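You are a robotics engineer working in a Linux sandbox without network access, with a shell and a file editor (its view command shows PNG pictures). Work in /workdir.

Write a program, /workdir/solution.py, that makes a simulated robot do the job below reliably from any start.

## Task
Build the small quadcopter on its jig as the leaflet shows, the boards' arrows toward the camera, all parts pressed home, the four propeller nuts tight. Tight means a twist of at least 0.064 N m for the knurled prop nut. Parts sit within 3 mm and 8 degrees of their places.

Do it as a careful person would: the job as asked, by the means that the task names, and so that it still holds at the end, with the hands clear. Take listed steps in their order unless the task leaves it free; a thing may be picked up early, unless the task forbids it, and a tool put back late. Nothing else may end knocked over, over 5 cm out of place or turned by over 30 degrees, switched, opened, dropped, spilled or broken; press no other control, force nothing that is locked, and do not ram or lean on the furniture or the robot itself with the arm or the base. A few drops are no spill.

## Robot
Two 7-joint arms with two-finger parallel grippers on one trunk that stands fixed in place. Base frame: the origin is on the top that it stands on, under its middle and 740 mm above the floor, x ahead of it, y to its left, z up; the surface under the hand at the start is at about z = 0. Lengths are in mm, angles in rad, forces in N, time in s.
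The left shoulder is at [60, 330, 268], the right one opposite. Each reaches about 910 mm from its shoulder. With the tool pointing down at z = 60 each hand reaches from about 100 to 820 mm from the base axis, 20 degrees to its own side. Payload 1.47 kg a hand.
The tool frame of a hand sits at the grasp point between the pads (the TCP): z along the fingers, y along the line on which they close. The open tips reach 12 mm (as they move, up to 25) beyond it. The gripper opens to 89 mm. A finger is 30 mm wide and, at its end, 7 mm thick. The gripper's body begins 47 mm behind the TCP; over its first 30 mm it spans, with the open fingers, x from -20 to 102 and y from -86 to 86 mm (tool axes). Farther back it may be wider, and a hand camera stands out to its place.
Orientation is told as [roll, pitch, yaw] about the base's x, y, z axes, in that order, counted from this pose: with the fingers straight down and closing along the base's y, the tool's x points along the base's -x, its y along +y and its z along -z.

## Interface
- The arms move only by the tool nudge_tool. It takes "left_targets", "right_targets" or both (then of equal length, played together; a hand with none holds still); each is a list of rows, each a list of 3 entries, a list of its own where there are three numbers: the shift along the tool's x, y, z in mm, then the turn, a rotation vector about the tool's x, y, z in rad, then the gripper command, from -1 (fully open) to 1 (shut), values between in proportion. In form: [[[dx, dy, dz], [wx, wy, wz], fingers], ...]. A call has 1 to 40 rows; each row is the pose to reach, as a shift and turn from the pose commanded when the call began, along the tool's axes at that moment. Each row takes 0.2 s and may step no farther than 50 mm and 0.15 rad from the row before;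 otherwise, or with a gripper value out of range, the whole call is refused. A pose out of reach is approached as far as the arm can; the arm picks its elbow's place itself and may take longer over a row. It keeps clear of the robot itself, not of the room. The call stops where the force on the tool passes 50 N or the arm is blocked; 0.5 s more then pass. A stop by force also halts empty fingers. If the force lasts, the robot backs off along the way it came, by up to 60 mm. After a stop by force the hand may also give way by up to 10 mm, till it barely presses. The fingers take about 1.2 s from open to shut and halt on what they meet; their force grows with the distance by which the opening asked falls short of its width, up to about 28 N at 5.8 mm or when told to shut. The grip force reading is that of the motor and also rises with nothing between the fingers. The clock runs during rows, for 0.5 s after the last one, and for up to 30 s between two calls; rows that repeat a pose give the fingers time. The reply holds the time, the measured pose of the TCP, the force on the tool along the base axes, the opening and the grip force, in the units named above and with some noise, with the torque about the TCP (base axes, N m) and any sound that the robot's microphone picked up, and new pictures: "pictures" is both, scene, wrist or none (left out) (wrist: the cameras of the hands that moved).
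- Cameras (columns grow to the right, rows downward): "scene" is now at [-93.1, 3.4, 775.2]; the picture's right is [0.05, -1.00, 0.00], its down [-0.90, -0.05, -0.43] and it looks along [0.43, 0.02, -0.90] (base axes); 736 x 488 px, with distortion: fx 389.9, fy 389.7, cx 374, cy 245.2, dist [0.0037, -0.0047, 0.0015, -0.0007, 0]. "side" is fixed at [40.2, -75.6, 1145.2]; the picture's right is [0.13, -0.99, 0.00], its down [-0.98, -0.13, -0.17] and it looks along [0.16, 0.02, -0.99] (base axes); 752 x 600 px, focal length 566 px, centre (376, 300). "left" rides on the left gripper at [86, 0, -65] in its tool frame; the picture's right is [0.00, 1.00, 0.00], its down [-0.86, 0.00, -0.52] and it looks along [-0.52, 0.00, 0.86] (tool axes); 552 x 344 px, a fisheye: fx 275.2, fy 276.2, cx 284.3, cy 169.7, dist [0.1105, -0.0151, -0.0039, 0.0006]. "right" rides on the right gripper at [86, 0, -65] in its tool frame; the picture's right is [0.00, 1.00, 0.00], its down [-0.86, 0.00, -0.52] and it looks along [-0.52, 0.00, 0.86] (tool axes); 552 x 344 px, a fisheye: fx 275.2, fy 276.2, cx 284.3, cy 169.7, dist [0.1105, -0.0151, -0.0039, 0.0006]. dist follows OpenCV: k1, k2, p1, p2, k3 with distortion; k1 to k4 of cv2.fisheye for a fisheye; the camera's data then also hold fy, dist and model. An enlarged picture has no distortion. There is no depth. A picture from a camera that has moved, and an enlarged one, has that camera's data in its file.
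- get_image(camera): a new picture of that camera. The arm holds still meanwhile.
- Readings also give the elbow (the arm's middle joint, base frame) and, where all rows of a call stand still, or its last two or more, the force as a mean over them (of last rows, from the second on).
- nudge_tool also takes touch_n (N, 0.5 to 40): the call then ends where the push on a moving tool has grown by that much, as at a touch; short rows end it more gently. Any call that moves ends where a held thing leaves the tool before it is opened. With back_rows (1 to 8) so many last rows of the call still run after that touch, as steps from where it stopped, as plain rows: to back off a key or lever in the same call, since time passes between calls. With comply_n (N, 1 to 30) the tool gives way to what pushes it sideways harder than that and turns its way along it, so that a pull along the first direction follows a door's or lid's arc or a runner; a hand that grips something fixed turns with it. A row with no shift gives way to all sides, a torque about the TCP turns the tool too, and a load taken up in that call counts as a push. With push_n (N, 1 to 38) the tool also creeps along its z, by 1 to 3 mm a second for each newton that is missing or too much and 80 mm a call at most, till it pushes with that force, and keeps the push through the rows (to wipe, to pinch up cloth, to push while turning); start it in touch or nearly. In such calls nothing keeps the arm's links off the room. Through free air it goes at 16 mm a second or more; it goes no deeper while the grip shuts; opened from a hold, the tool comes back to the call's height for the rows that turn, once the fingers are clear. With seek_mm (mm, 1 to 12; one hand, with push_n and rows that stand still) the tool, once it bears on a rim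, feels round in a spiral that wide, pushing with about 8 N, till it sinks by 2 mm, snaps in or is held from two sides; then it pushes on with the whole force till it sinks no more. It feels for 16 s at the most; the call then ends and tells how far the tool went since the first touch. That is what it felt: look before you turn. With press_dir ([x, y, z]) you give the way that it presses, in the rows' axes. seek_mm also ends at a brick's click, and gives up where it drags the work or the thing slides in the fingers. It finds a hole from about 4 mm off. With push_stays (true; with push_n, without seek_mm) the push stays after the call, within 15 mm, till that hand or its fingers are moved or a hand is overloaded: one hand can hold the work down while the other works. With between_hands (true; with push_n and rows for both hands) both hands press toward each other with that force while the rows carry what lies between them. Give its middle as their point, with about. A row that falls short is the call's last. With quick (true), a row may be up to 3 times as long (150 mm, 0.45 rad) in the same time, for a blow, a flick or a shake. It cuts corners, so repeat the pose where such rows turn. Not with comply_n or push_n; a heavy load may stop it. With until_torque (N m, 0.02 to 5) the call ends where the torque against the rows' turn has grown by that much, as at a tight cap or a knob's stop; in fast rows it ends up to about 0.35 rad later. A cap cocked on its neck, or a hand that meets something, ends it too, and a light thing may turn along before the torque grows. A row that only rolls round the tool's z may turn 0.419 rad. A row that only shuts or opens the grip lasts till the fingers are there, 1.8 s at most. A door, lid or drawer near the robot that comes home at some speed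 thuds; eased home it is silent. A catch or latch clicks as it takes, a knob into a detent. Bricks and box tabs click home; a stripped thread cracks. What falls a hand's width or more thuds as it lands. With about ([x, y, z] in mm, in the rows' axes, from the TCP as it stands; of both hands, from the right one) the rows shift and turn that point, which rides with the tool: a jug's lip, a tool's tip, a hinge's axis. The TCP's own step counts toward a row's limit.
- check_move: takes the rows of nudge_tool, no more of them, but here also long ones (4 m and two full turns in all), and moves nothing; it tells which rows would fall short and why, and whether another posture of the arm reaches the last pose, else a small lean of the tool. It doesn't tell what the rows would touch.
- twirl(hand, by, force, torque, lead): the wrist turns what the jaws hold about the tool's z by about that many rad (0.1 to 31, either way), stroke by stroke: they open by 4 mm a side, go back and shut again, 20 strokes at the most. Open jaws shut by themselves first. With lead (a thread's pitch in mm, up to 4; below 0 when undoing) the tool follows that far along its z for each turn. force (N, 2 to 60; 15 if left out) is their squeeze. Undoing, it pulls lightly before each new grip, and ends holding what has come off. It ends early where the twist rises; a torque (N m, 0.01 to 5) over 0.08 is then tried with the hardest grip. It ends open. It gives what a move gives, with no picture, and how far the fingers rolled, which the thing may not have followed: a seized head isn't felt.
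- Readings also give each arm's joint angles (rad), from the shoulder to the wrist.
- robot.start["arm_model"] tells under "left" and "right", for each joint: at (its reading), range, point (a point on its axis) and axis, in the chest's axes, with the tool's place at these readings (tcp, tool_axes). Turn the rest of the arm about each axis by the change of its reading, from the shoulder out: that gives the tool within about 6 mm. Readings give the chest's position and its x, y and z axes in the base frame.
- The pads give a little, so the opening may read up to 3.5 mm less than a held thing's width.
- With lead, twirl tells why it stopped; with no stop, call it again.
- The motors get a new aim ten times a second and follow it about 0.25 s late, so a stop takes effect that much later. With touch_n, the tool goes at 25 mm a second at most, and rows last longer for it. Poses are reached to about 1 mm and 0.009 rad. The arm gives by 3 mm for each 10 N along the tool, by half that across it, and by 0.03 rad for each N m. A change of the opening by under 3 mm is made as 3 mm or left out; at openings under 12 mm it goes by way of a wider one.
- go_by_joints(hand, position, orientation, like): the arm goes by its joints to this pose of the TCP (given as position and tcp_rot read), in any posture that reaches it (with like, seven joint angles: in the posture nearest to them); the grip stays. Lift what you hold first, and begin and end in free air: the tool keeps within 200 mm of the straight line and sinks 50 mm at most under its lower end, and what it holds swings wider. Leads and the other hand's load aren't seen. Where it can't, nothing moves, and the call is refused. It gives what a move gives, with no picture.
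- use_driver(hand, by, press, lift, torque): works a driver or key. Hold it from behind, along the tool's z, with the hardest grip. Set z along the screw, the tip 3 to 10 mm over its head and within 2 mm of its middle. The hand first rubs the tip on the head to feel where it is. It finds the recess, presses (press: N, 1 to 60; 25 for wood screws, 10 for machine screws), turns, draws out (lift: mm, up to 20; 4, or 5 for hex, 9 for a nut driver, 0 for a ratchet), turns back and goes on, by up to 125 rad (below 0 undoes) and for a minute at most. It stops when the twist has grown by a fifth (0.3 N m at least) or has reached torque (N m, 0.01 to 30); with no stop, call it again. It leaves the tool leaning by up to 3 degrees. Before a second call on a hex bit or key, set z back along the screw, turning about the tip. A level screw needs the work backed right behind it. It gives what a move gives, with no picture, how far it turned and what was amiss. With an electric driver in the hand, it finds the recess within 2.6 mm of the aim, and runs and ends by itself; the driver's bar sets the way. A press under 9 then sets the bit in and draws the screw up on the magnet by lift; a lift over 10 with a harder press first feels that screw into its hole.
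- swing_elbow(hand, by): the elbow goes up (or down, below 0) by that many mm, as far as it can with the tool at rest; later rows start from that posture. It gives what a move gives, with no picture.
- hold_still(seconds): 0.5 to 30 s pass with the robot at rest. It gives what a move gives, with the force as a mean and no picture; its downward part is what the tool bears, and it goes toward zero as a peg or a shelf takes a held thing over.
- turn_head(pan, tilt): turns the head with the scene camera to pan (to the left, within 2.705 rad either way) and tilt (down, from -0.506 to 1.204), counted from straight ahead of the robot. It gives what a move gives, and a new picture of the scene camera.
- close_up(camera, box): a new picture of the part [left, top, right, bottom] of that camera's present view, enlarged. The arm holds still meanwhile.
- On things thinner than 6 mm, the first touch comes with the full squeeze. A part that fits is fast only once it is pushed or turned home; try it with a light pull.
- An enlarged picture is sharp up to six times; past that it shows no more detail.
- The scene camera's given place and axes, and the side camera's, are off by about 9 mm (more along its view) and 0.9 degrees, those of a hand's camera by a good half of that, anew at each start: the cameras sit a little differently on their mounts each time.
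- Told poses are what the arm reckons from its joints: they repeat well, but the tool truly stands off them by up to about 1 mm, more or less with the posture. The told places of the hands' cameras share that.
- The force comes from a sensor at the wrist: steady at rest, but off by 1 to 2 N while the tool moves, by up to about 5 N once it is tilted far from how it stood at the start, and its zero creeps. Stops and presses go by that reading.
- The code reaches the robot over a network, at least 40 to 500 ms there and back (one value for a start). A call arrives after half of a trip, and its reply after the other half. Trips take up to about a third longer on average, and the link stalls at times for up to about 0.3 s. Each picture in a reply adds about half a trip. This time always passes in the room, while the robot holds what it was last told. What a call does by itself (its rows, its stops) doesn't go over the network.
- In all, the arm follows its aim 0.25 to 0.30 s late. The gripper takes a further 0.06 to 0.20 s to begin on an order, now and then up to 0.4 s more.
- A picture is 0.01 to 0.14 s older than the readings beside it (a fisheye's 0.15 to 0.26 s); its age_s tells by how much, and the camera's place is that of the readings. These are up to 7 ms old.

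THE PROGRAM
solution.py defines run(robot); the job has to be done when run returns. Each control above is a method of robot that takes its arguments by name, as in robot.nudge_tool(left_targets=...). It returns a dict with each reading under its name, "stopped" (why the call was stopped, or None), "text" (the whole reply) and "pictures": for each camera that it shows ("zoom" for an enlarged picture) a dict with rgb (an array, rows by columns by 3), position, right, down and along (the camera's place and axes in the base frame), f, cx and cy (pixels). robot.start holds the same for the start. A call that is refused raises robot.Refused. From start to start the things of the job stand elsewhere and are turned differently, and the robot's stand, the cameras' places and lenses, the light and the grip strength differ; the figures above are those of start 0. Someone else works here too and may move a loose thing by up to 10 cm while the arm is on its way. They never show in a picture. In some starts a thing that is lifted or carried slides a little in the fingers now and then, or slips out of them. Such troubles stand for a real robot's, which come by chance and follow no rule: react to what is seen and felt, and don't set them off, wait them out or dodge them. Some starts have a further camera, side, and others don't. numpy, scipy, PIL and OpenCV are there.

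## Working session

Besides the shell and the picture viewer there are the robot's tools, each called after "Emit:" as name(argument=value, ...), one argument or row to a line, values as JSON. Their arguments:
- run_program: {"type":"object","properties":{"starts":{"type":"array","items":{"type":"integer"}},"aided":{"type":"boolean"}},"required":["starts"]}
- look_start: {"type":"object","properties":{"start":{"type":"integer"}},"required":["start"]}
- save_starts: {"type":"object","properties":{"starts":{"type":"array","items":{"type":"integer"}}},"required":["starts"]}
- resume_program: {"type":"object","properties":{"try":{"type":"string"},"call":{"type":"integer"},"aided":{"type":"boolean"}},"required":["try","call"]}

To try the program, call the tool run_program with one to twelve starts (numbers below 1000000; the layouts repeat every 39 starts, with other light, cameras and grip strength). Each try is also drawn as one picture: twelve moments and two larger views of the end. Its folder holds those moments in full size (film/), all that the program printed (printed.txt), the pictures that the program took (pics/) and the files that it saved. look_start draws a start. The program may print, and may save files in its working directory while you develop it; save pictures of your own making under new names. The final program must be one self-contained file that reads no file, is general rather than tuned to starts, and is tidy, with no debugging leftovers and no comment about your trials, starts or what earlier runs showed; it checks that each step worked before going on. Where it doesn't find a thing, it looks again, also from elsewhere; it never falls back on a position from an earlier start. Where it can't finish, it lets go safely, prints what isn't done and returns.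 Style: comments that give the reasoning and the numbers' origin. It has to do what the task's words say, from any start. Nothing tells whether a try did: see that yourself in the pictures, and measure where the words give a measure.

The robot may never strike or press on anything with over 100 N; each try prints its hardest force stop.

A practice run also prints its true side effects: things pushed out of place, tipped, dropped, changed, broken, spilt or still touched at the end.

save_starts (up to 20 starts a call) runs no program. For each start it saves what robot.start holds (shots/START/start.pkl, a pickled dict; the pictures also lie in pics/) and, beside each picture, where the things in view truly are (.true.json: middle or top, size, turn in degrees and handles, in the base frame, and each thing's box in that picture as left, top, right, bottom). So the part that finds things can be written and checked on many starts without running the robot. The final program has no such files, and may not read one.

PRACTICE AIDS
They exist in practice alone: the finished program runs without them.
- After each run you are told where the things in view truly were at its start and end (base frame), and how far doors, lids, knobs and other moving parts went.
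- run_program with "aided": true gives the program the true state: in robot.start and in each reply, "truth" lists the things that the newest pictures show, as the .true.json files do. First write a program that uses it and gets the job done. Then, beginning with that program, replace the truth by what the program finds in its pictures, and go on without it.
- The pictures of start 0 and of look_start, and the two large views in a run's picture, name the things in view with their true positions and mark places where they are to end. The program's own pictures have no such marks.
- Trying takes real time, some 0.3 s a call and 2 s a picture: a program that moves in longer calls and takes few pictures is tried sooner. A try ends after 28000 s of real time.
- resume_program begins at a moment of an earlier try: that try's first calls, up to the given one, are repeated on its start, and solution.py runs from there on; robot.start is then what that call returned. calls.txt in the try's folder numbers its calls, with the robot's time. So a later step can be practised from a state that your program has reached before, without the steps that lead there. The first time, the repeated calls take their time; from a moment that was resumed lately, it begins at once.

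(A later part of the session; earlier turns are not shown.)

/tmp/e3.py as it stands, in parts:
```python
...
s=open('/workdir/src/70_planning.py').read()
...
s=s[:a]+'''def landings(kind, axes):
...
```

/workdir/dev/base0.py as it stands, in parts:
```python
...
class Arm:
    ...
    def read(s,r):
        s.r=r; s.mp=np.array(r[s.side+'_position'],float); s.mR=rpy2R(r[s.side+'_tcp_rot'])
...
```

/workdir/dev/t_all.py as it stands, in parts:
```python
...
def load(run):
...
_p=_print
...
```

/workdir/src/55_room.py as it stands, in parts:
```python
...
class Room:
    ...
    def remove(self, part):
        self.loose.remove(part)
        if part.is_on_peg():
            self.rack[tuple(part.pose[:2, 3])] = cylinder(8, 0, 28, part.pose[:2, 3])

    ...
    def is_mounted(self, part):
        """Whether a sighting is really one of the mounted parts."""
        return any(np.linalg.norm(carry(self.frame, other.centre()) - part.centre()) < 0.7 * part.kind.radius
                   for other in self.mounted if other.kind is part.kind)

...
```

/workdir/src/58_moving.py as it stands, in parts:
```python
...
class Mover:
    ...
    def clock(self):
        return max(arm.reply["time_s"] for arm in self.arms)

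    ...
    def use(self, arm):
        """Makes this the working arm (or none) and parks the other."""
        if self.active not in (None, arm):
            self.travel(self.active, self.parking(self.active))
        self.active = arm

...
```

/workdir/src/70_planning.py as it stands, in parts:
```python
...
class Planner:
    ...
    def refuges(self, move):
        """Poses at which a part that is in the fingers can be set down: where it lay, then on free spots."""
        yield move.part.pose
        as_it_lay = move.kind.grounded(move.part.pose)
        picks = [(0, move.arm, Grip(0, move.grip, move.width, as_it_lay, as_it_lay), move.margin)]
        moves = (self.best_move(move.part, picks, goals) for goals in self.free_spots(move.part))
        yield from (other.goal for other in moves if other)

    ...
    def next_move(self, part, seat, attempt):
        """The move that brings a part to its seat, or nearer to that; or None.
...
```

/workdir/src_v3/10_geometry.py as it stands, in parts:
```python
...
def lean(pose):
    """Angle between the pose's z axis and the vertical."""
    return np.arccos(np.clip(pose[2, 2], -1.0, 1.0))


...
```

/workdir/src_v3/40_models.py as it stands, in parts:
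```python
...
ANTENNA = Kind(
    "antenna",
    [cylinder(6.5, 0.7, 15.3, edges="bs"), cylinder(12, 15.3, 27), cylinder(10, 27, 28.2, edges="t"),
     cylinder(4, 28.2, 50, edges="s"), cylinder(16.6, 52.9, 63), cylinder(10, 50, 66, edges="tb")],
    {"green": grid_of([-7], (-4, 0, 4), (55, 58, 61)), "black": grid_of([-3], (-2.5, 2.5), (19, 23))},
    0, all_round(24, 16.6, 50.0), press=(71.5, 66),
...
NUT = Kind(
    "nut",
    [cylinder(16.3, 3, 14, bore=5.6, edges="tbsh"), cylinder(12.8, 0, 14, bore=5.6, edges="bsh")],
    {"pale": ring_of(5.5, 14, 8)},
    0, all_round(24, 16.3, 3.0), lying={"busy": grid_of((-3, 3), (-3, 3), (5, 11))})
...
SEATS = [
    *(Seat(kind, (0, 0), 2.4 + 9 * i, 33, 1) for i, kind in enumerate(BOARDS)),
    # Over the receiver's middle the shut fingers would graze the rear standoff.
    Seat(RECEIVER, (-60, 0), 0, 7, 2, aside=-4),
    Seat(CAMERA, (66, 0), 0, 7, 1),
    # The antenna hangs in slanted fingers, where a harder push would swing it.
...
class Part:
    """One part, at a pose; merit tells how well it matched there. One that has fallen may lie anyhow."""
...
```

```bash
cd /workdir && cat src/55_room.py src/58_moving.py; cat dev/t_all.py; cat dev/hooks.py
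```

```text
# ---------------------------------------------------------------------------------------------
# What stands where, and how near a hand would come to it.
# ---------------------------------------------------------------------------------------------

# In a close view true parts match with 0.5 to 0.9, from the head with 0.4 and more.
# Chance likenesses seldom reach 0.45.
LEAST_MERIT, FAIR_MERIT, SURE_MERIT = 0.3, 0.42, 0.55
TALLEST_LOOSE = 32          # a guard
TALLEST_NEAR = 90           # the boxes by the leaflet and the finished quadcopter

# The workplace round the jig, x toward the robot and y to its right. The table's edge lies 395 mm
# before the jig and the wall as far behind it. The neighbouring places begin 450 mm to its left
# and 570 mm to its right, and their charts, 260 mm tall, a little farther out.
WORKPLACE = np.array([[-320, -460], [390, 560]])
BOUNDS = [box(200, 4000, 0, 2000, (-480, 0)), box(500, 1000, 0, 275, (-200, -1045)),
          box(400, 1000, 0, 275, (-300, 1085))]
# The cardboard boxes on either side of the leaflet, to within 15 mm. They look too like the table to be seen.
BOXES = [box(140, 132, 0, 80, (-296, -343)), box(120, 190, 0, 90, (-312, 410))]
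# The right neighbour's tray of leads, with a row of plugs at each end.
BOXES += [box(235, 165, 0, 12, (-18, 530)), box(30, 150, 0, 50, (-120, 535)), box(30, 150, 0, 50, (85, 535))]


class Room:
    """The jig's surroundings, from the frame's pose, the head's view and the places of the arms' bases."""

    def __init__(self, frame, view, bases):
        self.frame, self.bases = frame, bases
        self.table = frame @ shift(z=-FRAME_HEIGHT) @ turn(z=np.pi * (frame[0, 0] > 0))
        leaflet = find_leaflet(view, self.table)
        self.loose = []                     # Parts on the table
        self.mounted = []                   # Parts on the frame, in the frame's own axes
        self.rack = {}                      # solids under the propellers that were seen on pegs
        self.leaflet = placed(LEAFLET, leaflet)
        # The head's post: pedestal, neck, bracket and pole. Each arm's flange, column and plugs.
        self.plinths = [cylinder(102, 0, 62), cylinder(66, 62, 94), box(194, 50, 93, 120, (-21, 0)),
                        cylinder(72, 90, 128, (-84, 0)), rod((0, 0, 120), (-140, 0, 650), 32)]
        for x, y, _ in bases:
            self.plinths += [cylinder(128, 0, 10, (x, y)), cylinder(100, 0, 160, (x, y)), box(60, 60, 0, 55, (x - 75, y))]
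        # Above the columns the shoulders swing.
        self.robot = list(self.plinths)
        for x, y, _ in bases:
            self.robot += [cylinder(130, 150, 200, (x, y)), cylinder(200, 200, 340, (x, y))]
        # The leaflet is only known from afar, so it counts as 3 mm nearer.
        self.tall = placed(LEAFLET, leaflet @ shift(3)) + self.robot + placed(BOUNDS + BOXES, self.table)
        self.footprints = self.plinths + placed(BOXES, self.table) + placed([box(200, 400, 0, 9, (-115, 0))], leaflet)
        self.fixed_cloud = cloud_of(FRAME + JIG)
        self.overviews, self.last_sight = [], None

    def add(self, part):
        self.loose.append(part)
        if part.is_on_peg() and part.merit > 0.5:
            self.rack[tuple(np.rint(part.pose[:2, 3] / 25))] = cylinder(92, 0, 8.5, part.pose[:2, 3])

    def remove(self, part):
        self.loose.remove(part)
        if part.is_on_peg():
            self.rack[tuple(part.pose[:2, 3])] = cylinder(8, 0, 28, part.pose[:2, 3])

    def assembly(self):
        """The frame with what is mounted, in its own axes."""
        return FRAME + [solid for part in self.mounted for solid in part.shape()]

    def on_table(self, points, or_jig=False):
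        """Which points lie where a part of the kit could."""
        local = carry(inverse(self.table), points)[:, :2]
        inside = np.all((local > WORKPLACE[0]) & (local < WORKPLACE[1]), axis=1)
        solids = self.footprints + ([] if or_jig else placed(JIG[:1], self.frame))
        return inside & (np.min([solid.distance(points * [1, 1, 0] + [0, 0, 4]) for solid in solids], axis=0) > 5)

    def table_points(self, pitch):
        points = carry(self.table, grid_of(*(np.arange(*span, pitch) for span in WORKPLACE.T), [0]))
        return points[self.on_table(points)]

    def needed(self, kind):
        return sum(seat.kind is kind for seat in SEATS) - sum(part.kind is kind for part in self.mounted)

    def is_mounted(self, part):
        """Whether a sighting is really one of the mounted parts."""
        return any(np.linalg.norm(carry(self.frame, other.centre()) - part.centre()) < 0.7 * part.kind.radius
                   for other in self.mounted if other.kind is part.kind)

    def wanting(self):
        """The kinds of which fewer have been seen for sure than are still needed."""
        return [kind for kind in KINDS
                if sum(part.kind is kind and part.merit > SURE_MERIT for part in self.loose) < self.needed(kind)]

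    def likely(self):
        """The loose parts, without the doubtful sightings that exceed the number still needed."""
        return [part for part in self.loose if part.merit > SURE_MERIT or self.needed(part.kind) > sum(
            other.kind is part.kind and other.merit > part.merit for other in self.loose)]

    def cloud(self, without=()):
        """Points on all low things."""
        clouds = [carry(self.frame, cloud) for cloud in [self.fixed_cloud] + [p.cloud() for p in self.mounted]]
        clouds += [part.cloud() for part in self.likely() if part not in without]
        return np.vstack(clouds + [cloud_of([solid], 5) for solid in self.rack.values()])

    def cloud_near(self, point, without=()):
        """Those that a hand at this point could meet."""
        points = self.cloud(without)
        apart = np.hypot(*(points - point)[:, :2].T)
        # The hand widens upward, so tall things count from farther off. Beyond that only
        # the camera of a tilted hand comes low, for which every fifth point will do.
        return np.vstack([points[apart < 70 + 2.5 * points[:, 2]], points[apart < 190][::5]])

    def look_alikes(self, kind):
        """Points on what is known and shares a colour with this kind. Plain colours show on everything."""
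        hues = set(kind.lying) & set(HUES)
        clouds = [cloud_of(FRAME)] if hues <= {"red"} else []
        clouds += [part.cloud() for part in self.mounted if not hues or hues & set(part.kind.colours)]
        return np.vstack([carry(self.frame, cloud) for cloud in clouds] + [np.zeros((0, 3))] + [
            part.cloud() for part in self.likely()
            if part.merit > SURE_MERIT and (not hues or hues & set(part.kind.colours))])

    def masked(self, view):
        """Where a view shows the quadcopter, its jig, the leaflet or the robot."""
        return view.covered(placed(self.assembly() + JIG, self.frame) + self.leaflet + self.plinths + view.screens, 1)

    def hidden(self, points, eye, screens=()):
        """Which points something tall hides from eye."""
        return np.any([solid.hides(points, eye) for solid in [*self.tall, *screens]], axis=0)

    @staticmethod
    def bare(view):
        return cv2.morphologyEx(view.tint("wood").astype(np.uint8), cv2.MORPH_CLOSE, np.ones((5, 5))) > 0

    def known(self, view):
        """Where a view shows bare table, the rack or a loose part that has been found."""
        solids = [solid for part in self.likely() for solid in part.shape()]
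        return self.bare(view) | view.covered(solids + list(self.rack.values()), 3)

    def sight(self, view):
        """A view with the masks of where it shows nothing unknown, and where it is blocked."""
        fixed = view.covered(placed(self.assembly() + JIG, self.frame) + self.leaflet, 3)
        return view, self.known(view) | fixed, view.covered(view.screens, 2)

    def seen_free(self, points):
        """Which points a camera has looked through. For low ones the newest sight decides."""
        free = np.zeros(len(points), bool)
        for view, clear, _ in self.overviews:
            free |= view.lookup(clear, points)
        if self.last_sight:
            view, clear, hidden = self.last_sight
            free &= ~view.lookup(~hidden, points) | (points[:, 2] > TALLEST_LOOSE)
            free |= view.lookup(clear & ~hidden, points)
        return free

    def gap_to_tall(self, points):
        return min(solid.distance(points).min() for solid in self.tall)

    def clearance(self, points):
        """How far these points of a hand and its load are from all that they could meet in passing."""
        return min(points[:, 2].min() - TALLEST_NEAR + 5, self.gap_to_tall(points))

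    def risk(self, tool, opening, closed, cloud):
        """What it costs to have the hand at this pose among the points of cloud; inf: it would hit."""
        solids, points = hand_model(opening, closed)
        points, near = carry(tool, points), np.inf
        # The robot keeps its fingertips about 85 mm off the axes of the arms' bases.
        tips = carry(tool, grid_of([0], (-opening / 2 - 3, opening / 2 + 3), [tip_reach(opening)]))
        leeway = min(np.hypot(*(tips - base)[:, :2].T).min() for base in self.bases) - 83
        if leeway < 0 or points[:, 2].min() < 0:
            return np.inf
        cloud = carry(inverse(tool), cloud)
        for solid in solids:
            close = cloud[np.abs(cloud[:, 2] - solid.pose[2, 3]) < np.linalg.norm(solid.half) + 10]
            near = min(near, solid.distance(close).min(initial=np.inf))
            if near < 0.6:
                return np.inf
        far = self.gap_to_tall(points)
        if far < 2:
            return np.inf
        unseen = ~self.seen_free(points[points[:, 2] < TALLEST_NEAR])
        return 10 * np.exp(-np.array([near / 2.5, far / 15, leeway / 8])).sum() + 0.25 * unseen.sum()


# ---------------------------------------------------------------------------------------------
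# Getting about. One arm works at a time, while the other waits aside.
# ---------------------------------------------------------------------------------------------

ARM_CHANGE_COST = 4


class Mover:
    def __init__(self, robot):
        self.arms = [Arm(robot, "left"), Arm(robot, "right")]
        self.active = None                  # the arm that is not parked
        self.room = None                    # known after the first look round
        self.failed = []                    # (arm, tool pose) that turned out not to work

    def clock(self):
        return max(arm.reply["time_s"] for arm in self.arms)

    @staticmethod
    def parking(arm):
        """A pose high up beside the robot, out of the head's sight and the other arm's way."""
        side = np.sign(arm.kin.base[1])
        return shift(*(arm.kin.base + [-34, 430 * side, 400])) @ turn(z=0.05 * side) @ FINGERS_DOWN

    @staticmethod
    def drawn_in(arm, pose):
        """The pose moved to 380 mm from the arm's base, where the hand can swing round clear of the wall."""
        out = (pose[:3, 3] - arm.kin.base) * [1, 1, 0]
        return shift(*(380 * unit(out) - out)) @ pose

    def stand_aside(self):
        """Parks both arms while the room is not known yet: high up and drawn in."""
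        for arm in self.arms:
            parking = self.parking(arm)
            arm.glide(self.drawn_in(arm, shift(z=(parking - arm.aim)[2, 3]) @ arm.aim))
            arm.swing(parking, arm.kin.posture(parking))
        self.active = None

    def use(self, arm):
        """Makes this the working arm (or none) and parks the other."""
        if self.active not in (None, arm):
            self.travel(self.active, self.parking(self.active))
        self.active = arm

    @staticmethod
    def hand_points(opening, load=None):
        """Points on the hand and on its load, in the tool frame."""
        points = hand_model(10 * int(opening / 10 + 1), 20)[1][::2]
        return points if load is None else np.vstack([points, load[::4]])

    def raised(self, tool, height):
        """The pose that much higher. Close by the robot's body a tilted hand backs out along its fingers."""
        if min(solid.distance(tool[None, :3, 3])[0] for solid in self.room.plinths) < 70:
            return tool @ shift(z=height / tool[2, 2])
        return shift(z=height) @ tool

    def lifted(self, arm, tool, load=None):
        """The pose above this one at which hand and load pass over all low things."""
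        lowest = carry(tool, self.hand_points(arm.opening, load))[:, 2].min()
        return self.raised(tool, max(0.0, TALLEST_NEAR + 13 - lowest))

    def workable(self, arm, tool, opening):
        """Whether the arm can take this pose, with the fingers that far open, and rise from it."""
        for other, pose in self.failed:
            if (other is arm and np.linalg.norm((pose - tool)[:2, 3]) < 30
                    and np.linalg.norm(as_step(inverse(pose) @ tool)[3:]) < 0.5):
                return False
        poses = tool, self.lifted(arm, tool)
        if any(arm.kin.posture(pose) is None for pose in poses):
            return False
        # Near its body the robot has limits of its own, so it is asked.
        if min(solid.distance(carry(tool, [[0, 0, -60]]))[0] for solid in self.room.robot) > 120:
            return True
        between = [self.raised(tool, height) for height in (15, 45) if tool[2, 3] + height < poses[1][2, 3]]
        return all(arm.is_allowed(pose, opening) for pose in [*poses, *between])

    def arm_cost(self, arm, tool):
        """Changing arms and long turns take time; the ends of the reach and the other arm cramp it.

        So does the head's pole, which the forearm passes at x = -85. An arm that has failed is liked less.
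        """
        cost = 0.3 * abs(wrap(heading(tool) - heading(arm.aim))) if arm is self.active else ARM_CHANGE_COST
        forearm = np.linspace(arm.kin.base, tool[:3, 3], 12)
        cost += max(0, 190 - np.hypot(forearm[:, 0] + 85, forearm[:, 1]).min()) / 12
        cost += 2 * sum(other is arm for other, _ in self.failed)
        for other in self.arms:
            reach = np.hypot(*(tool[:3, 3] - other.kin.base)[:2])
            cost += max(0, 250 - reach) / 20 + max(0, reach - 620) / 25 if other is arm else max(0, 260 - reach) / 14
        return cost

    def routes(self, arm, goal):
        """Ways to a goal as lists of poses: the direct one, then ever higher ones, also drawn in.

        A tilted hand swings out wide as the wrist turns, so it may be set upright for the way.
        """
        yield [goal]
        for height in (190, 260, 340, 410):
            first, last = (shift(z=max(0.0, height - pose[2, 3])) @ pose for pose in (arm.aim, goal))
            if min(lean(first), lean(last)) < np.pi - 0.3:
                yield [shift(*pose[:3, 3]) @ levelled(pose) for pose in (first, last)] + [goal]
            leaving = [], [first], [first, self.drawn_in(arm, first)], [self.drawn_in(arm, first)]
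            arriving = [], [last], [self.drawn_in(arm, last), last], [self.drawn_in(arm, last)]
            for out, back in sorted(itertools.product(leaving, arriving), key=lambda ways: len(ways[0] + ways[1]))[1:]:
                yield out + back + [goal]

    def legs(self, arm, route, points, least):
        """(pose, posture) for each leg of a route, or None if it passes nearer to something than least.

        Short and upright legs go in a straight line and have no posture; the others go by the joints.
        """
        legs, here, now = [], arm.aim, arm.q
        shares = np.linspace(0.06, 0.94, 12)
        for pose in route:
            way, step = (pose - here)[:3, 3], as_step(inverse(here) @ pose)
            q = next((q for q in (arm.kin.posture(pose, reserve) for reserve in (1.0, 0.2)) if q is not None), None)
            if q is None:
                return None
            straight = np.linalg.norm(way[:2]) < 70 and np.linalg.norm(step[3:]) < 0.3 and abs(q[6] - now[6]) < 1.5
            passed = (here @ as_pose(share * step) if straight else arm.kin.forward(now + share * (q - now))[0]
                      for share in shares)
            if any(self.room.clearance(carry(tool, points)) < least for tool in passed):
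                return None
            if np.abs(step).max() > 1e-3:
                legs.append((pose, None if straight else q))
            here, now = pose, q
        return legs

    def lift(self, arm, load):
        """Lifts the hand over all low things. Close by the robot's body that may take more than one go."""
        for _ in range(3):
            pose = self.lifted(arm, arm.aim, load)
            if pose[2, 3] < arm.aim[2, 3] + 6 or arm.glide(pose, pace=30):
                return
            if arm.reply["stopped"]:
                break
        raise Trouble(f"the {arm.side} hand was stopped on its way up")

    def travel(self, arm, goal, load=None):
        """Lifts the hand and brings it to a pose in free air."""
        self.lift(arm, load)
        points = self.hand_points(arm.opening, load)
        # Where start or goal lie close to something, the way need not keep farther off than they do.
        least = min([8] + [self.room.clearance(carry(pose, points)) - 3 for pose in (arm.aim, goal)])
        plans = (self.legs(arm, route, points, least) for route in self.routes(arm, goal))
        for legs in itertools.islice((legs for legs in plans if legs is not None), 6):
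            if all(arm.glide(pose) if q is None else arm.swing(pose, q) for pose, q in legs):
                return
            if arm.reply["stopped"]:
                break
        self.failed.append((arm, goal))
        raise Trouble(f"the {arm.side} hand did not get through")


__name__='x'; exec(open('/workdir/dev/t_plan.py').read())
F=pickle.load(open('/workdir/dev/frames.pkl','rb'))
find_leaflet=lambda v,t: t@shift(-199)
class Stub:
    Refused=Exception
def load(run):
    global R
    s=int(run.split('start')[1]); st=Stub(); st.start=pickle.load(open(f'/workdir/shots/{s}/start.pkl','rb')); R=Logged(st); job=Job(R); f=F[s].copy()
    for c in ((344.5,13.2),(393.7,263.5)):
        if np.linalg.norm(f[:2,3]-c)<35: f=shift(*c,21.4)@turn(z=np.radians(167.3))
    room=job.mover.room=job.lookout.room=Room(f,None,[a.kin.base for a in job.mover.arms])
    room.seen_free=lambda p: np.ones(len(p),bool)
    rng=np.random.default_rng(s)
    for t in truth(s):
        k=next(k for k in KINDS if NAME.get(k.name,k.name)==t['name']); yaw=np.radians(t['yaw'])-np.pi/2*(k in (CAMERA,DECK,BATTERY))
        if k is ANTENNA:
            for _ in range(40):
                p=turn(z=rng.uniform(0,6.3))@k.rests[0]; p=Part(k,shift(*(np.array(t['centre'])-carry(p,k.middle))[:2])@p)
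                if all(np.linalg.norm(carry(p.pose,[[0,0,0],[0,0,20],[0,0,45],[0,0,66]])[:,:2]-o['centre'][:2],axis=1).min()>max(o['size'][:2])*.5+6 for o in truth(s) if o is not t and o['name']!='antenna'): break
            room.add(p); continue
        p=turn(z=yaw)@k.rests[0]; room.add(Part(k,shift(*(np.array(t['centre'])-carry(p,k.middle))[:2])@p))
    job.planner=Planner(job.mover); return job
_p=_print
def _print(*a,**k):
    if a[0].startswith('x_'): _p(a[0][7:],end=' ')
    else: _p(' '.join(w for w in a[1].split() if 'NOPLAN' in w or '[' in w or w.count('>')>1 or max(map(int,__import__('re').findall(r':[lr](\d+)',w)),default=0)>16),flush=True)
for s in sys.argv[1:]: simulate('x_start'+s)


# ---- development hooks ----
import os, pickle, time, sys
np.set_printoptions(precision=2, suppress=True, linewidth=170)
os.makedirs('dbg', exist_ok=True)
LOG = open('log.txt', 'a'); START = int(os.getcwd().split('start')[-1]) if 'start' in os.getcwd() else -1
class Logged:
    def __init__(s, robot, n=0, start=None): s._r = robot; s.n = n; s.start = start or robot.start; s.Refused = robot.Refused; s.t = 0; s.t0 = time.time(); s.truth = None
    def __getstate__(s): return {'n': s.n, 'start': s.start, 'truth': None}
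    def __getattr__(s, name):
        if name.startswith('_'): raise AttributeError(name)
        f = getattr(s._r, name)
        def call(**k):
            t_before = s.t
            try: r = f(**k)
            except s.Refused as e: log('REFUSED', name, e); raise
            s.n += 1
            s.t = r.get('time_s', s.t)
            if r.get('truth'): s.truth = r['truth']
            if name == 'go_by_joints':
                q = np.array(r[k['hand'] + '_joint angles']); q0 = s.__dict__.setdefault('qs', {}).get(k['hand'])
                if q0 is not None: _print(s.n, round(s.t - t_before - min(30, time.process_time() - s.__dict__.get('cpu', 0)), 2), *np.round(q - q0, 2), *np.round(k['position']), *np.round(q - k['like'], 2), file=open('swings.txt', 'a'))
            s.cpu = time.process_time()
            for h in ('left', 'right'):
                if h + '_joint angles' in r: s.__dict__.setdefault('qs', {})[h] = np.array(r[h + '_joint angles'])
            extra = [l for l in r['text'].split('\n') if l and not l.startswith(('left', 'right', 'chest', 'head', 'time_s', 'picture', 'truth')) and name not in ('close_up', 'turn_head', 'check_move') and 'every row is in reach' not in l and not ('touch_n' in k and 'has grown' in l)]
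            if extra: log(name, [e[:170] for e in extra])
            if name == 'check_move' and 'short' in r['text'] and sys._getframe(1).f_code.co_name == 'can_glide': log(r['text'])
            return r
        return call
R = None
def log(*a): _print(f'[{R.n} {R.t:.0f}s {time.time()-R.t0:.0f}r]', *a, flush=True, file=LOG)
_print = print
def print(*a):
    log('>>>>', *a)
    if not a[0].startswith('Mounted'): _print(a[0][:200])
def overlay(view, items, name):
    im = np.clip(view.rgb * min(2.5, 110 / view.rgb.mean()), 0, 255).astype(np.uint8)
    for shape, pose in items:
        for u, v in view.edges_of(shape, pose, 1.0)[1]: cv2.circle(im, (int(u * 16), int(v * 16)), 10, (0, 255, 255), -1, cv2.LINE_AA, 4)
    cv2.imwrite(f'dbg/{R.n:04d}_{name}.jpg', im[..., ::-1])
DEG = np.array([1, 1, 1, 57.3, 57.3, 57.3])
def logfit(who, fit, view, shape, pose, axes, more=''):
    ax = shift(*pose[:3, 3]) if axes is None else axes
    log(f'  fit {who} {fit.share:.2f}', as_step(inverse(ax) @ fit.pose @ inverse(pose) @ ax) * DEG, more); overlay(view, [(shape, fit.pose)], who)
_refine, _best_fit, SHARES = refine, best_fit, []
def refine(views, shape, pose, slack, axes=None, *a, **k):
    fit = _refine(views, shape, pose, slack, axes, *a, **k); who = sys._getframe(1).f_code.co_name; SHARES.append(fit.share)
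    if who not in ('hand_eye', 'best_fit', '<listcomp>', 'measure_grip', 'fitted', 'align'): logfit(who, fit, views[-1], shape, pose, axes)
    return fit
def best_fit(view, shape, poses, reach, slack, axes=None):
    fit = _best_fit(view, shape, poses, reach, slack, axes); who = sys._getframe(1).f_code.co_name
    kind = next(k for k in KINDS if k.shape is shape)
    logfit(who, fit, view, shape, poses[0], axes, f'colour {colour_share(view, kind, fit.pose):.2f}')
    pickle.dump(dict(pose=view.pose, kind=KINDS.index(kind), poses=poses, reach=reach, slack=slack, axes=axes, who=who, wood=view.wood,
                     screens=[(s.is_round, s.pose, s.half, s.bore, s.edges) for s in view.screens], f=view.f, centre=view.centre,
                     jpg=cv2.imencode('.png', view.rgb.astype(np.uint8))[1]), open(f'dbg/{R.n:04d}_{who}.pkl', 'wb'))
    return fit
_align = Hands.align
def align(s, move):
    before = move.arm.frame @ move.on_frame; _align(s, move); log('  align', (move.goal - before)[:3, 3], 'shares', np.round(SHARES[-6:], 2))
Hands.align = align
_mg = Hands.measure_grip
def mg(move, view, **k):
    arm = move.arm; before = arm.pose @ inverse(move.taken); _mg(move, view, **k); after = arm.pose @ inverse(move.grip); pads = arm.pose @ shift(z=tip_reach(move.width) - 5)
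    if move.kind is ANTENNA:
        share = _refine([view], ANTENNA.shape, after, [.001] * 6, reaches=(.4,)).share
        logfit('antenna', Fit(after, share, 0, None), view, ANTENNA.shape, before, pads, f'tip {(after - before)[:3, 3]} off goal {(after - move.goal)[:3, 3]}')
        pickle.dump(dict(pose=view.pose, kind=KINDS.index(ANTENNA), poses=[before], axes=pads, wood=view.wood, truth=R.truth, after=after,
                     screens=[(s.is_round, s.pose, s.half, s.bore, s.edges) for s in view.screens], f=view.f, centre=view.centre,
                     jpg=cv2.imencode('.png', view.rgb.astype(np.uint8))[1]), open(f'dbg/{R.n:04d}_antenna.pkl', 'wb'))
    for t in R.truth or []:
        c = carry(after, move.kind.middle)
        if np.linalg.norm(c - t['centre']) < 15: log('    truth', t['name'], 'error', c - t['centre'], 'tilt', t.get('tilt'), 'est', round(lean(after) * 57.3, 1))
Hands.measure_grip = staticmethod(mg)
def traced(owner, name, show):
    f = getattr(owner, name) if not isinstance(owner, dict) else owner[name]
    static = not isinstance(owner, dict) and isinstance(owner.__dict__[name], staticmethod)
    def g(*a, **k):
        t = time.time(); r = f(*a, **k); x = show(r, *a, **k)
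        if x is not None: log(name, x, f'({time.time()-t:.0f}r)')
        return r
    if isinstance(owner, dict): owner[name] = g
    else: setattr(owner, name, staticmethod(g) if static else g)
def brief(p): return f"{p.kind.name[:4]}{np.rint(p.centre()).astype(int).tolist()}{p.merit*100:.0f}{'F' * p.fallen}".replace(' ', '')
def movetext(m): return m and f"{m.arm.side} {brief(m.part)} cost {m.cost:.1f} w {m.width} margin {m.margin} lean {np.pi-lean(m.part.pose@m.grip):.2f}->{np.pi-lean(m.goal@m.grip):.2f} goal {m.goal[:3,3]} {'seat' if m.seat else f'TABLE {lean(m.part.pose)*57.3:.0f}>{lean(m.goal)*57.3:.0f}>{lean(m.after)*57.3:.0f}'}"
def glidetext(r, arm, *poses, **k):
    f = sys._getframe(2)
    if f.f_code.co_name == 'press' and 'idle' in f.f_locals:
        home = f.f_locals['home']; return f"    press {r} aim {(poses[-1] - home)[:3, 3]} at {(arm.pose - home)[:3, 3]} rot {as_step(arm.pose @ inverse(home))[3:] * 57.3} F {arm.force - f.f_locals['idle']} w {arm.width} {arm.reply['stopped'] or ''}"
    if 'touch_n' in k or not r:
        return f"    {'ok  ' if r else 'stop'} touch {k.get('touch_n')} off {(arm.pose - poses[-1])[:3, 3]} F {arm.reply[arm.side + '_ft_force']} w {arm.width} sq {arm.squeeze}"
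    if len(poses) == 3: return f'    twist {arm.twist} w {arm.width}'
traced(globals(), 'hand_eye', lambda r, *a: 'FAILED' if r is None else (as_step(inverse(HAND_CAMERA) @ r[0] @ HAND_CAMERA) * DEG, r[1][:3, 3], round(heading(r[1]) * 57.3, 2)))
traced(Lookout, 'take_in_scene', lambda r, b, *a: ' '.join(brief(p) for p in sorted(b.room.loose, key=lambda p: p.kind.name)))
traced(Lookout, 'look_round', lambda r, b, arm, pt, *a: f'{arm.side} {np.rint(pt)} ' + ' '.join(brief(p) for p in b.room.loose if np.linalg.norm(p.centre() - pt) < 140))
traced(Job, 'next_move', lambda r, *a: movetext(r) or 'none')
traced(Hands, 'pick', lambda r, j, m: f'width {m.arm.width} force {m.arm.squeeze}')
traced(Arm, 'glide', glidetext)
traced(Arm, 'swing', lambda r, arm, pose, q: None if r else f'FAILED to {pose[:3, 3]} at {arm.pose[:3, 3]}')
traced(Arm, 'twirl', lambda r, arm, **k: f'{r} at {arm.pose[:3, 3]}')
def fallentext(fit, part, views):
    kind = part.kind; c = carry(fit.pose, kind.middle)
    for i, v in enumerate(views[-2:]): overlay(v, [(kind.shape, fit.pose)], f'fallen{i}')
    near = [(t['name'], (c - t['centre']).round(1).tolist(), t.get('tilt')) for t in R.truth or [] if np.linalg.norm(c - t['centre']) < 20]
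    return f'{kind.name} {c} share {fit.share:.2f} lean {lean(fit.pose) * 57.3:.0f} lowest {kind.lowest(fit.pose):.1f} truth {near}'
traced(globals(), 'fallen_pose', fallentext)
class P(pickle.Pickler):
    def persistent_id(s, o):
        if isinstance(o, Kind): return ('k', KINDS.index(o))
        if isinstance(o, Seat): return ('s', SEATS.index(o))
        if isinstance(o, type) and o.__name__ in globals() and globals()[o.__name__] is o: return ('c', o.__name__)
class U(pickle.Unpickler):
    def persistent_load(s, i): return KINDS[i[1]] if i[0] == 'k' else SEATS[i[1]] if i[0] == 's' else globals()[i[1]]
def checkpoint(job, i):
    room = job.mover.room
    for v in [x[0] for x in room.overviews + ([room.last_sight] if room.last_sight else [])]:
        v._fields, v._tints, v.rgb, v.smooth = {}, None, None, None
    job.lookout.head_view._fields, job.lookout.head_view._tints = {}, None
    P(open(f'dbg/state_{R.n}.pkl', 'wb')).dump((job, i))
    log('==== step', i, SEATS[i].name if i < len(SEATS) else 'end')
def begin(robot, resume):
    global R
    if resume:
        job, i = U(open(f'/workdir/runs/{resume[0]}/dbg/state_{resume[1]}.pkl', 'rb')).load(); R = job.lookout.robot
        R._r, R.Refused, R.t, R.t0 = robot, robot.Refused, 0, time.time()
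        for a in job.mover.arms: a.heard_snap = False
        return job, i
    R = Logged(robot); job = Job(R); job.survey()
    return job, 0
RESUME, STEPS = None, range(20)
def run(robot):
    job, first = begin(robot, RESUME)
    try:
        for i in STEPS:
            if i >= first: checkpoint(job, i); job.mount(SEATS[i])
    except (Trouble, Hopeless, robot.Refused) as reason:
        print(f'STOPPING at {i}: {reason}')
    try: job.withdraw()
    except Trouble as e: print(f'NOT PARKED {e}')
    log('==== end')
_nos = set()
traced(Arm, 'is_allowed', lambda r, arm, p, o: None if r or len(arm.allowed) in _nos or _nos.add(len(arm.allowed)) else f'NO {arm.side} {o} {p[:3, 3]} z {p[:3, 2]} x {p[:3, 0]}')
```

```bash
cd /workdir && export OMP_NUM_THREADS=1 OPENBLAS_NUM_THREADS=1 && cat dev/t_plan.py | head -60; sed -n 255,300p src/70_planning.py; (time N=3 timeout 200 python3 dev/t_all.py 1 3) 2>&1 | tail
```

```text
import sys, os, glob, time
os.chdir('/tmp'); os.makedirs('/tmp/off', exist_ok=True); os.chdir('/tmp/off')
for f in sorted(glob.glob('/workdir/src/*.py')) + ['/workdir/dev/hooks.py']: exec(compile(open(f).read(), f, 'exec'))
sys.path.insert(0, '/workdir'); from truth import truth
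NAME = {'camera': 'camera', 'receiver': 'receiver', 'antenna': 'antenna', 'guard': 'propeller guard', 'nut': 'knurled prop nut', 'deck': 'battery deck', 'battery': 'small battery'}
Arm.is_allowed = lambda s, p, o: True
def load(run):
    global R
    f = sorted(glob.glob(f'/workdir/runs/{run}/dbg/state_*.pkl'), key=lambda f: int(f.split('_')[-1][:-4]))[0]
    job, i = U(open(f, 'rb')).load(); R = job.lookout.robot; R.t, R.t0 = 0, time.time()
    for a in job.mover.arms: a.allowed = {}
    room = job.mover.room; fresh = Room(room.frame, job.lookout.head_view, [a.kin.base for a in job.mover.arms]); room.bases = fresh.bases
    room.robot, room.plinths, room.tall, room.footprints = fresh.robot, fresh.plinths, fresh.tall, fresh.footprints
    def seen_free(points):
        free = Room.seen_free(room, points)
        if sys._getframe(1).f_code.co_name == 'risk':
            loc = carry(inverse(room.table), points); free |= (loc[:, 0] > -215) & (loc[:, 1] < 440)
        return free
    room.seen_free = seen_free
    return job
def _glide(arm, *poses, **k):
    arm.aim = arm.pose = poses[-1]; q = arm.kin.posture(arm.aim, 0)
    if q is not None: arm.q = q
    arm.reply = dict(arm.reply, stopped=None); return True
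def _swing(arm, pose, q): arm.aim = arm.pose = pose; arm.q = q; return True
Arm.glide, Arm.swing = _glide, _swing
def print(*a): pass
def log(*a): pass
_travel = Mover.travel
def travel(s, arm, goal, load=None):
    try: _travel(s, arm, goal, load)
    except Trouble:
        sys.stdout.write(f"  NOROUTE {arm.side} from {np.rint(arm.aim[:3,3])} q {arm.q} to {np.rint(goal[:3,3])} q {arm.kin.posture(goal, .2)} load {load is not None}\n")
        pickle.dump((arm.side, arm.aim, arm.q, arm.opening, goal, load, s.room.frame), open(f'/tmp/off/noroute_{int(time.time()*10)%100000}.pkl', 'wb')); raise
Mover.travel = travel
def play(job, m):
    mover, look, arm = job.mover, job.lookout, m.arm; stage = 'look'
    try:
        look.take_up = mover.use
        a = look.look_down_on(m.part.centre(), look.dislike_for(m.part, []))
        stage = 'use'; mover.use(arm); stage = 'topick'; tool = m.part.pose @ m.grip
        mover.travel(arm, mover.lifted(arm, tool)); arm.opening = m.width; arm.glide(tool)
        stage = 'carry'; tool, load = m.goal @ m.grip, carry(inverse(m.grip), m.kind.cloud)
        mover.travel(arm, mover.lifted(arm, tool, load), load); arm.glide(tool)
        if m.seat and m.kind.press:
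            arm.glide(Hands.upright_over(m, m.kind.press[0] + 6, 0)); arm.opening = 0
            if arm.kin.posture(arm.aim, 0) is None: return '[NOPRESS]'
        return ''
    except Trouble as e:
        for a in mover.arms: a.glide(mover.parking(a))
        mover.active = None
        return f'[FAIL-{stage}]'
def simulate(run, verbose=False):
    job = load(run); room, mover, look = job.mover.room, job.mover, job.lookout; s = int(run.split('start')[1]) % 39; T = truth(s); out = []; t0 = time.time()
    # keep what is true, and the sure guards and nuts
    def true(p): return any(t['name'] == NAME.get(p.kind.name, p.kind.name) and np.linalg.norm((p.centre() - t['centre'])[:2]) < 25 for t in T)
    missed = [(t['name'], t['centre']) for t in T if not any(t['name'] == NAME.get(p.kind.name, p.kind.name) and np.linalg.norm((p.centre() - t['centre'])[:2]) < 25 for p in room.loose)]
    ghosts = [brief(p) for p in room.loose if not true(p) and p.merit > 0.5 and p.kind not in (GUARD, NUT)]
    print_ = _print
    print_(run, 'MISSED', missed, 'ghosts', ghosts, 'guards', sum(p.kind is GUARD and p.merit > .55 for p in room.loose), 'nuts', sum(p.kind is NUT and p.merit > .55 for p in room.loose))
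                    best = move
                if more < EASY_COST or (best and count > 8):
                    break
        return best

    def refuges(self, move):
        """Poses at which a part that is in the fingers can be set down: where it lay, then on free spots."""
        yield move.part.pose
        as_it_lay = move.kind.grounded(move.part.pose)
        picks = [(0, move.arm, Grip(0, move.grip, move.width, as_it_lay, as_it_lay), move.margin)]
        moves = (self.best_move(move.part, picks, goals) for goals in self.free_spots(move.part))
        yield from (other.goal for other in moves if other)

    def direct_move(self, part, seat):
        """The move to the seat, or the one that turns the part if it has to be turned first."""
        def onward(pose):
            # A part that is still awry after its turn has to be seen before more is planned.
            return self.cost_from(part, pose, seat) if Part(part.kind, pose).is_ready() else 0

        return self.to_seat(part, seat) if part.is_ready() else self.to_table(part, turning_grips(part), onward)

    def cost_from(self, part, pose, seat):
        """What the way to its seat would cost if the part lay at this pose."""
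        now, part.pose = part.pose, pose
        move = self.direct_move(part, seat)
        part.pose = now
        return move.cost if move else np.inf

    def next_move(self, part, seat, attempt):
        """The move that brings a part to its seat, or nearer to that; or None.

        A detour has to gain more with each attempt, lest the part wander from spot to spot.
        """
        move = self.direct_move(part, seat)
        if move is None or move.cost > EASY_COST:
            detour = self.to_table(part, fetching_grips(part), lambda pose: self.cost_from(part, pose, seat))
            if detour and (move is None or detour.cost < move.cost - 6 - 4 * attempt):
                move = detour
        return move

    def neighbours(self, part, within):
        """The loose parts that lie within that many mm of this one, seen from above; the nearest first."""
        tree = spatial.KDTree(part.cloud()[:, :2])
        gaps = [(tree.query(other.cloud()[:, :2], distance_upper_bound=within)[0].min(), other)
                for other in self.room.likely() if other is not part and self.room.needed(other.kind)]
        return [other for gap, other in sorted(gaps, key=lambda entry: entry[0]) if gap < within]
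1 vide:l17[205,338]t0.4>vide:l7
3 

real	0m14.627s
user	0m14.317s
sys	0m0.219s
```

```bash
cd /workdir && export OMP_NUM_THREADS=1 OPENBLAS_NUM_THREADS=1 && cat > dev/t_ref.py <<'EOF'
import sys
args=sys.argv[1:]; sys.argv[1:]=[]
exec(open('/workdir/dev/t_all.py').read())
job=load('x_start'+args[0]); room=job.mover.room
for seat in (SEATS[0], next(s for s in SEATS if s.kind is NUT), next(s for s in SEATS if s.kind is ANTENNA), next(s for s in SEATS if s.kind is PROPELLER) if 'PROPELLER' in globals() else SEATS[12]):
    part=next(p for p in room.loose if p.kind is seat.kind)
    t=time.time(); m=job.planner.next_move(part, seat, 0); job.mover.use(m.arm)
    room.remove(part)
    for i,g in enumerate(job.planner.refuges(m)): _p(seat.name, i, g[:3,3], round(lean(g),2), round(time.time()-t,1))
    room.mounted.append(Part(seat.kind, seat.poses[0]))
    _p(room.is_mounted(Part(seat.kind, room.frame@seat.poses[0])), room.is_mounted(part), job.mover.clock())
EOF
timeout 200 python3 dev/t_ref.py 1 2>&1 | tail -40
```

```text
speed control board at x 0, y 0 of the frame 0 [206. 122.   0.] 0.0 0.2
speed control board at x 0, y 0 of the frame 1 [236.68 130.77   0.  ] 0.0 0.5
speed control board at x 0, y 0 of the frame 2 [482.35 456.74   0.  ] 0.0 0.6
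speed control board at x 0, y 0 of the frame 3 [245.59 497.79   0.  ] 0.0 0.8
speed control board at x 0, y 0 of the frame 4 [453.99 549.24   0.  ] 0.0 0.9
speed control board at x 0, y 0 of the frame 5 [336.43 -27.02   0.  ] 0.0 1.0
True False 0.0
nut at x 60, y 66 of the frame 0 [262. -55.   0.] 0.0 0.4
nut at x 60, y 66 of the frame 1 [241.96 154.19   0.  ] 0.0 0.7
nut at x 60, y 66 of the frame 2 [465.37 435.96   0.  ] 0.0 0.9
nut at x 60, y 66 of the frame 3 [244.26  55.26   0.  ] 0.0 1.0
nut at x 60, y 66 of the frame 4 [344.34   8.1    0.  ] 0.0 1.1
nut at x 60, y 66 of the frame 5 [448.72 525.82   0.  ] 0.0 1.2
True False 0.0
antenna at x -88, y 0 of the frame 0 [ 274.15 -129.25    4.6 ] 1.5 5.8
antenna at x -88, y 0 of the frame 1 [509.69 475.7    4.86] 1.5 6.1
antenna at x -88, y 0 of the frame 2 [252.31 152.37   4.86] 1.5 6.2
antenna at x -88, y 0 of the frame 3 [456.75 516.08   4.86] 1.5 6.3
antenna at x -88, y 0 of the frame 4 [352.06  -5.42   4.86] 1.5 6.4
antenna at x -88, y 0 of the frame 5 [242.83 530.95   4.86] 1.5 6.5
True False 0.0
teal propeller at x -60, y -66 of the frame 0 [454.  -31.   15.4] 0.0 0.2
teal propeller at x -60, y -66 of the frame 1 [222.33 121.71   0.  ] 0.0 0.4
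teal propeller at x -60, y -66 of the frame 2 [487.63 480.15   0.  ] 0.0 0.5
teal propeller at x -60, y -66 of the frame 3 [459.27 572.65   0.  ] 0.0 0.6
teal propeller at x -60, y -66 of the frame 4 [324.72 -24.38   0.  ] 0.0 0.7
teal propeller at x -60, y -66 of the frame 5 [231.24 488.73   0.  ] 0.0 0.9
True False 0.0
```

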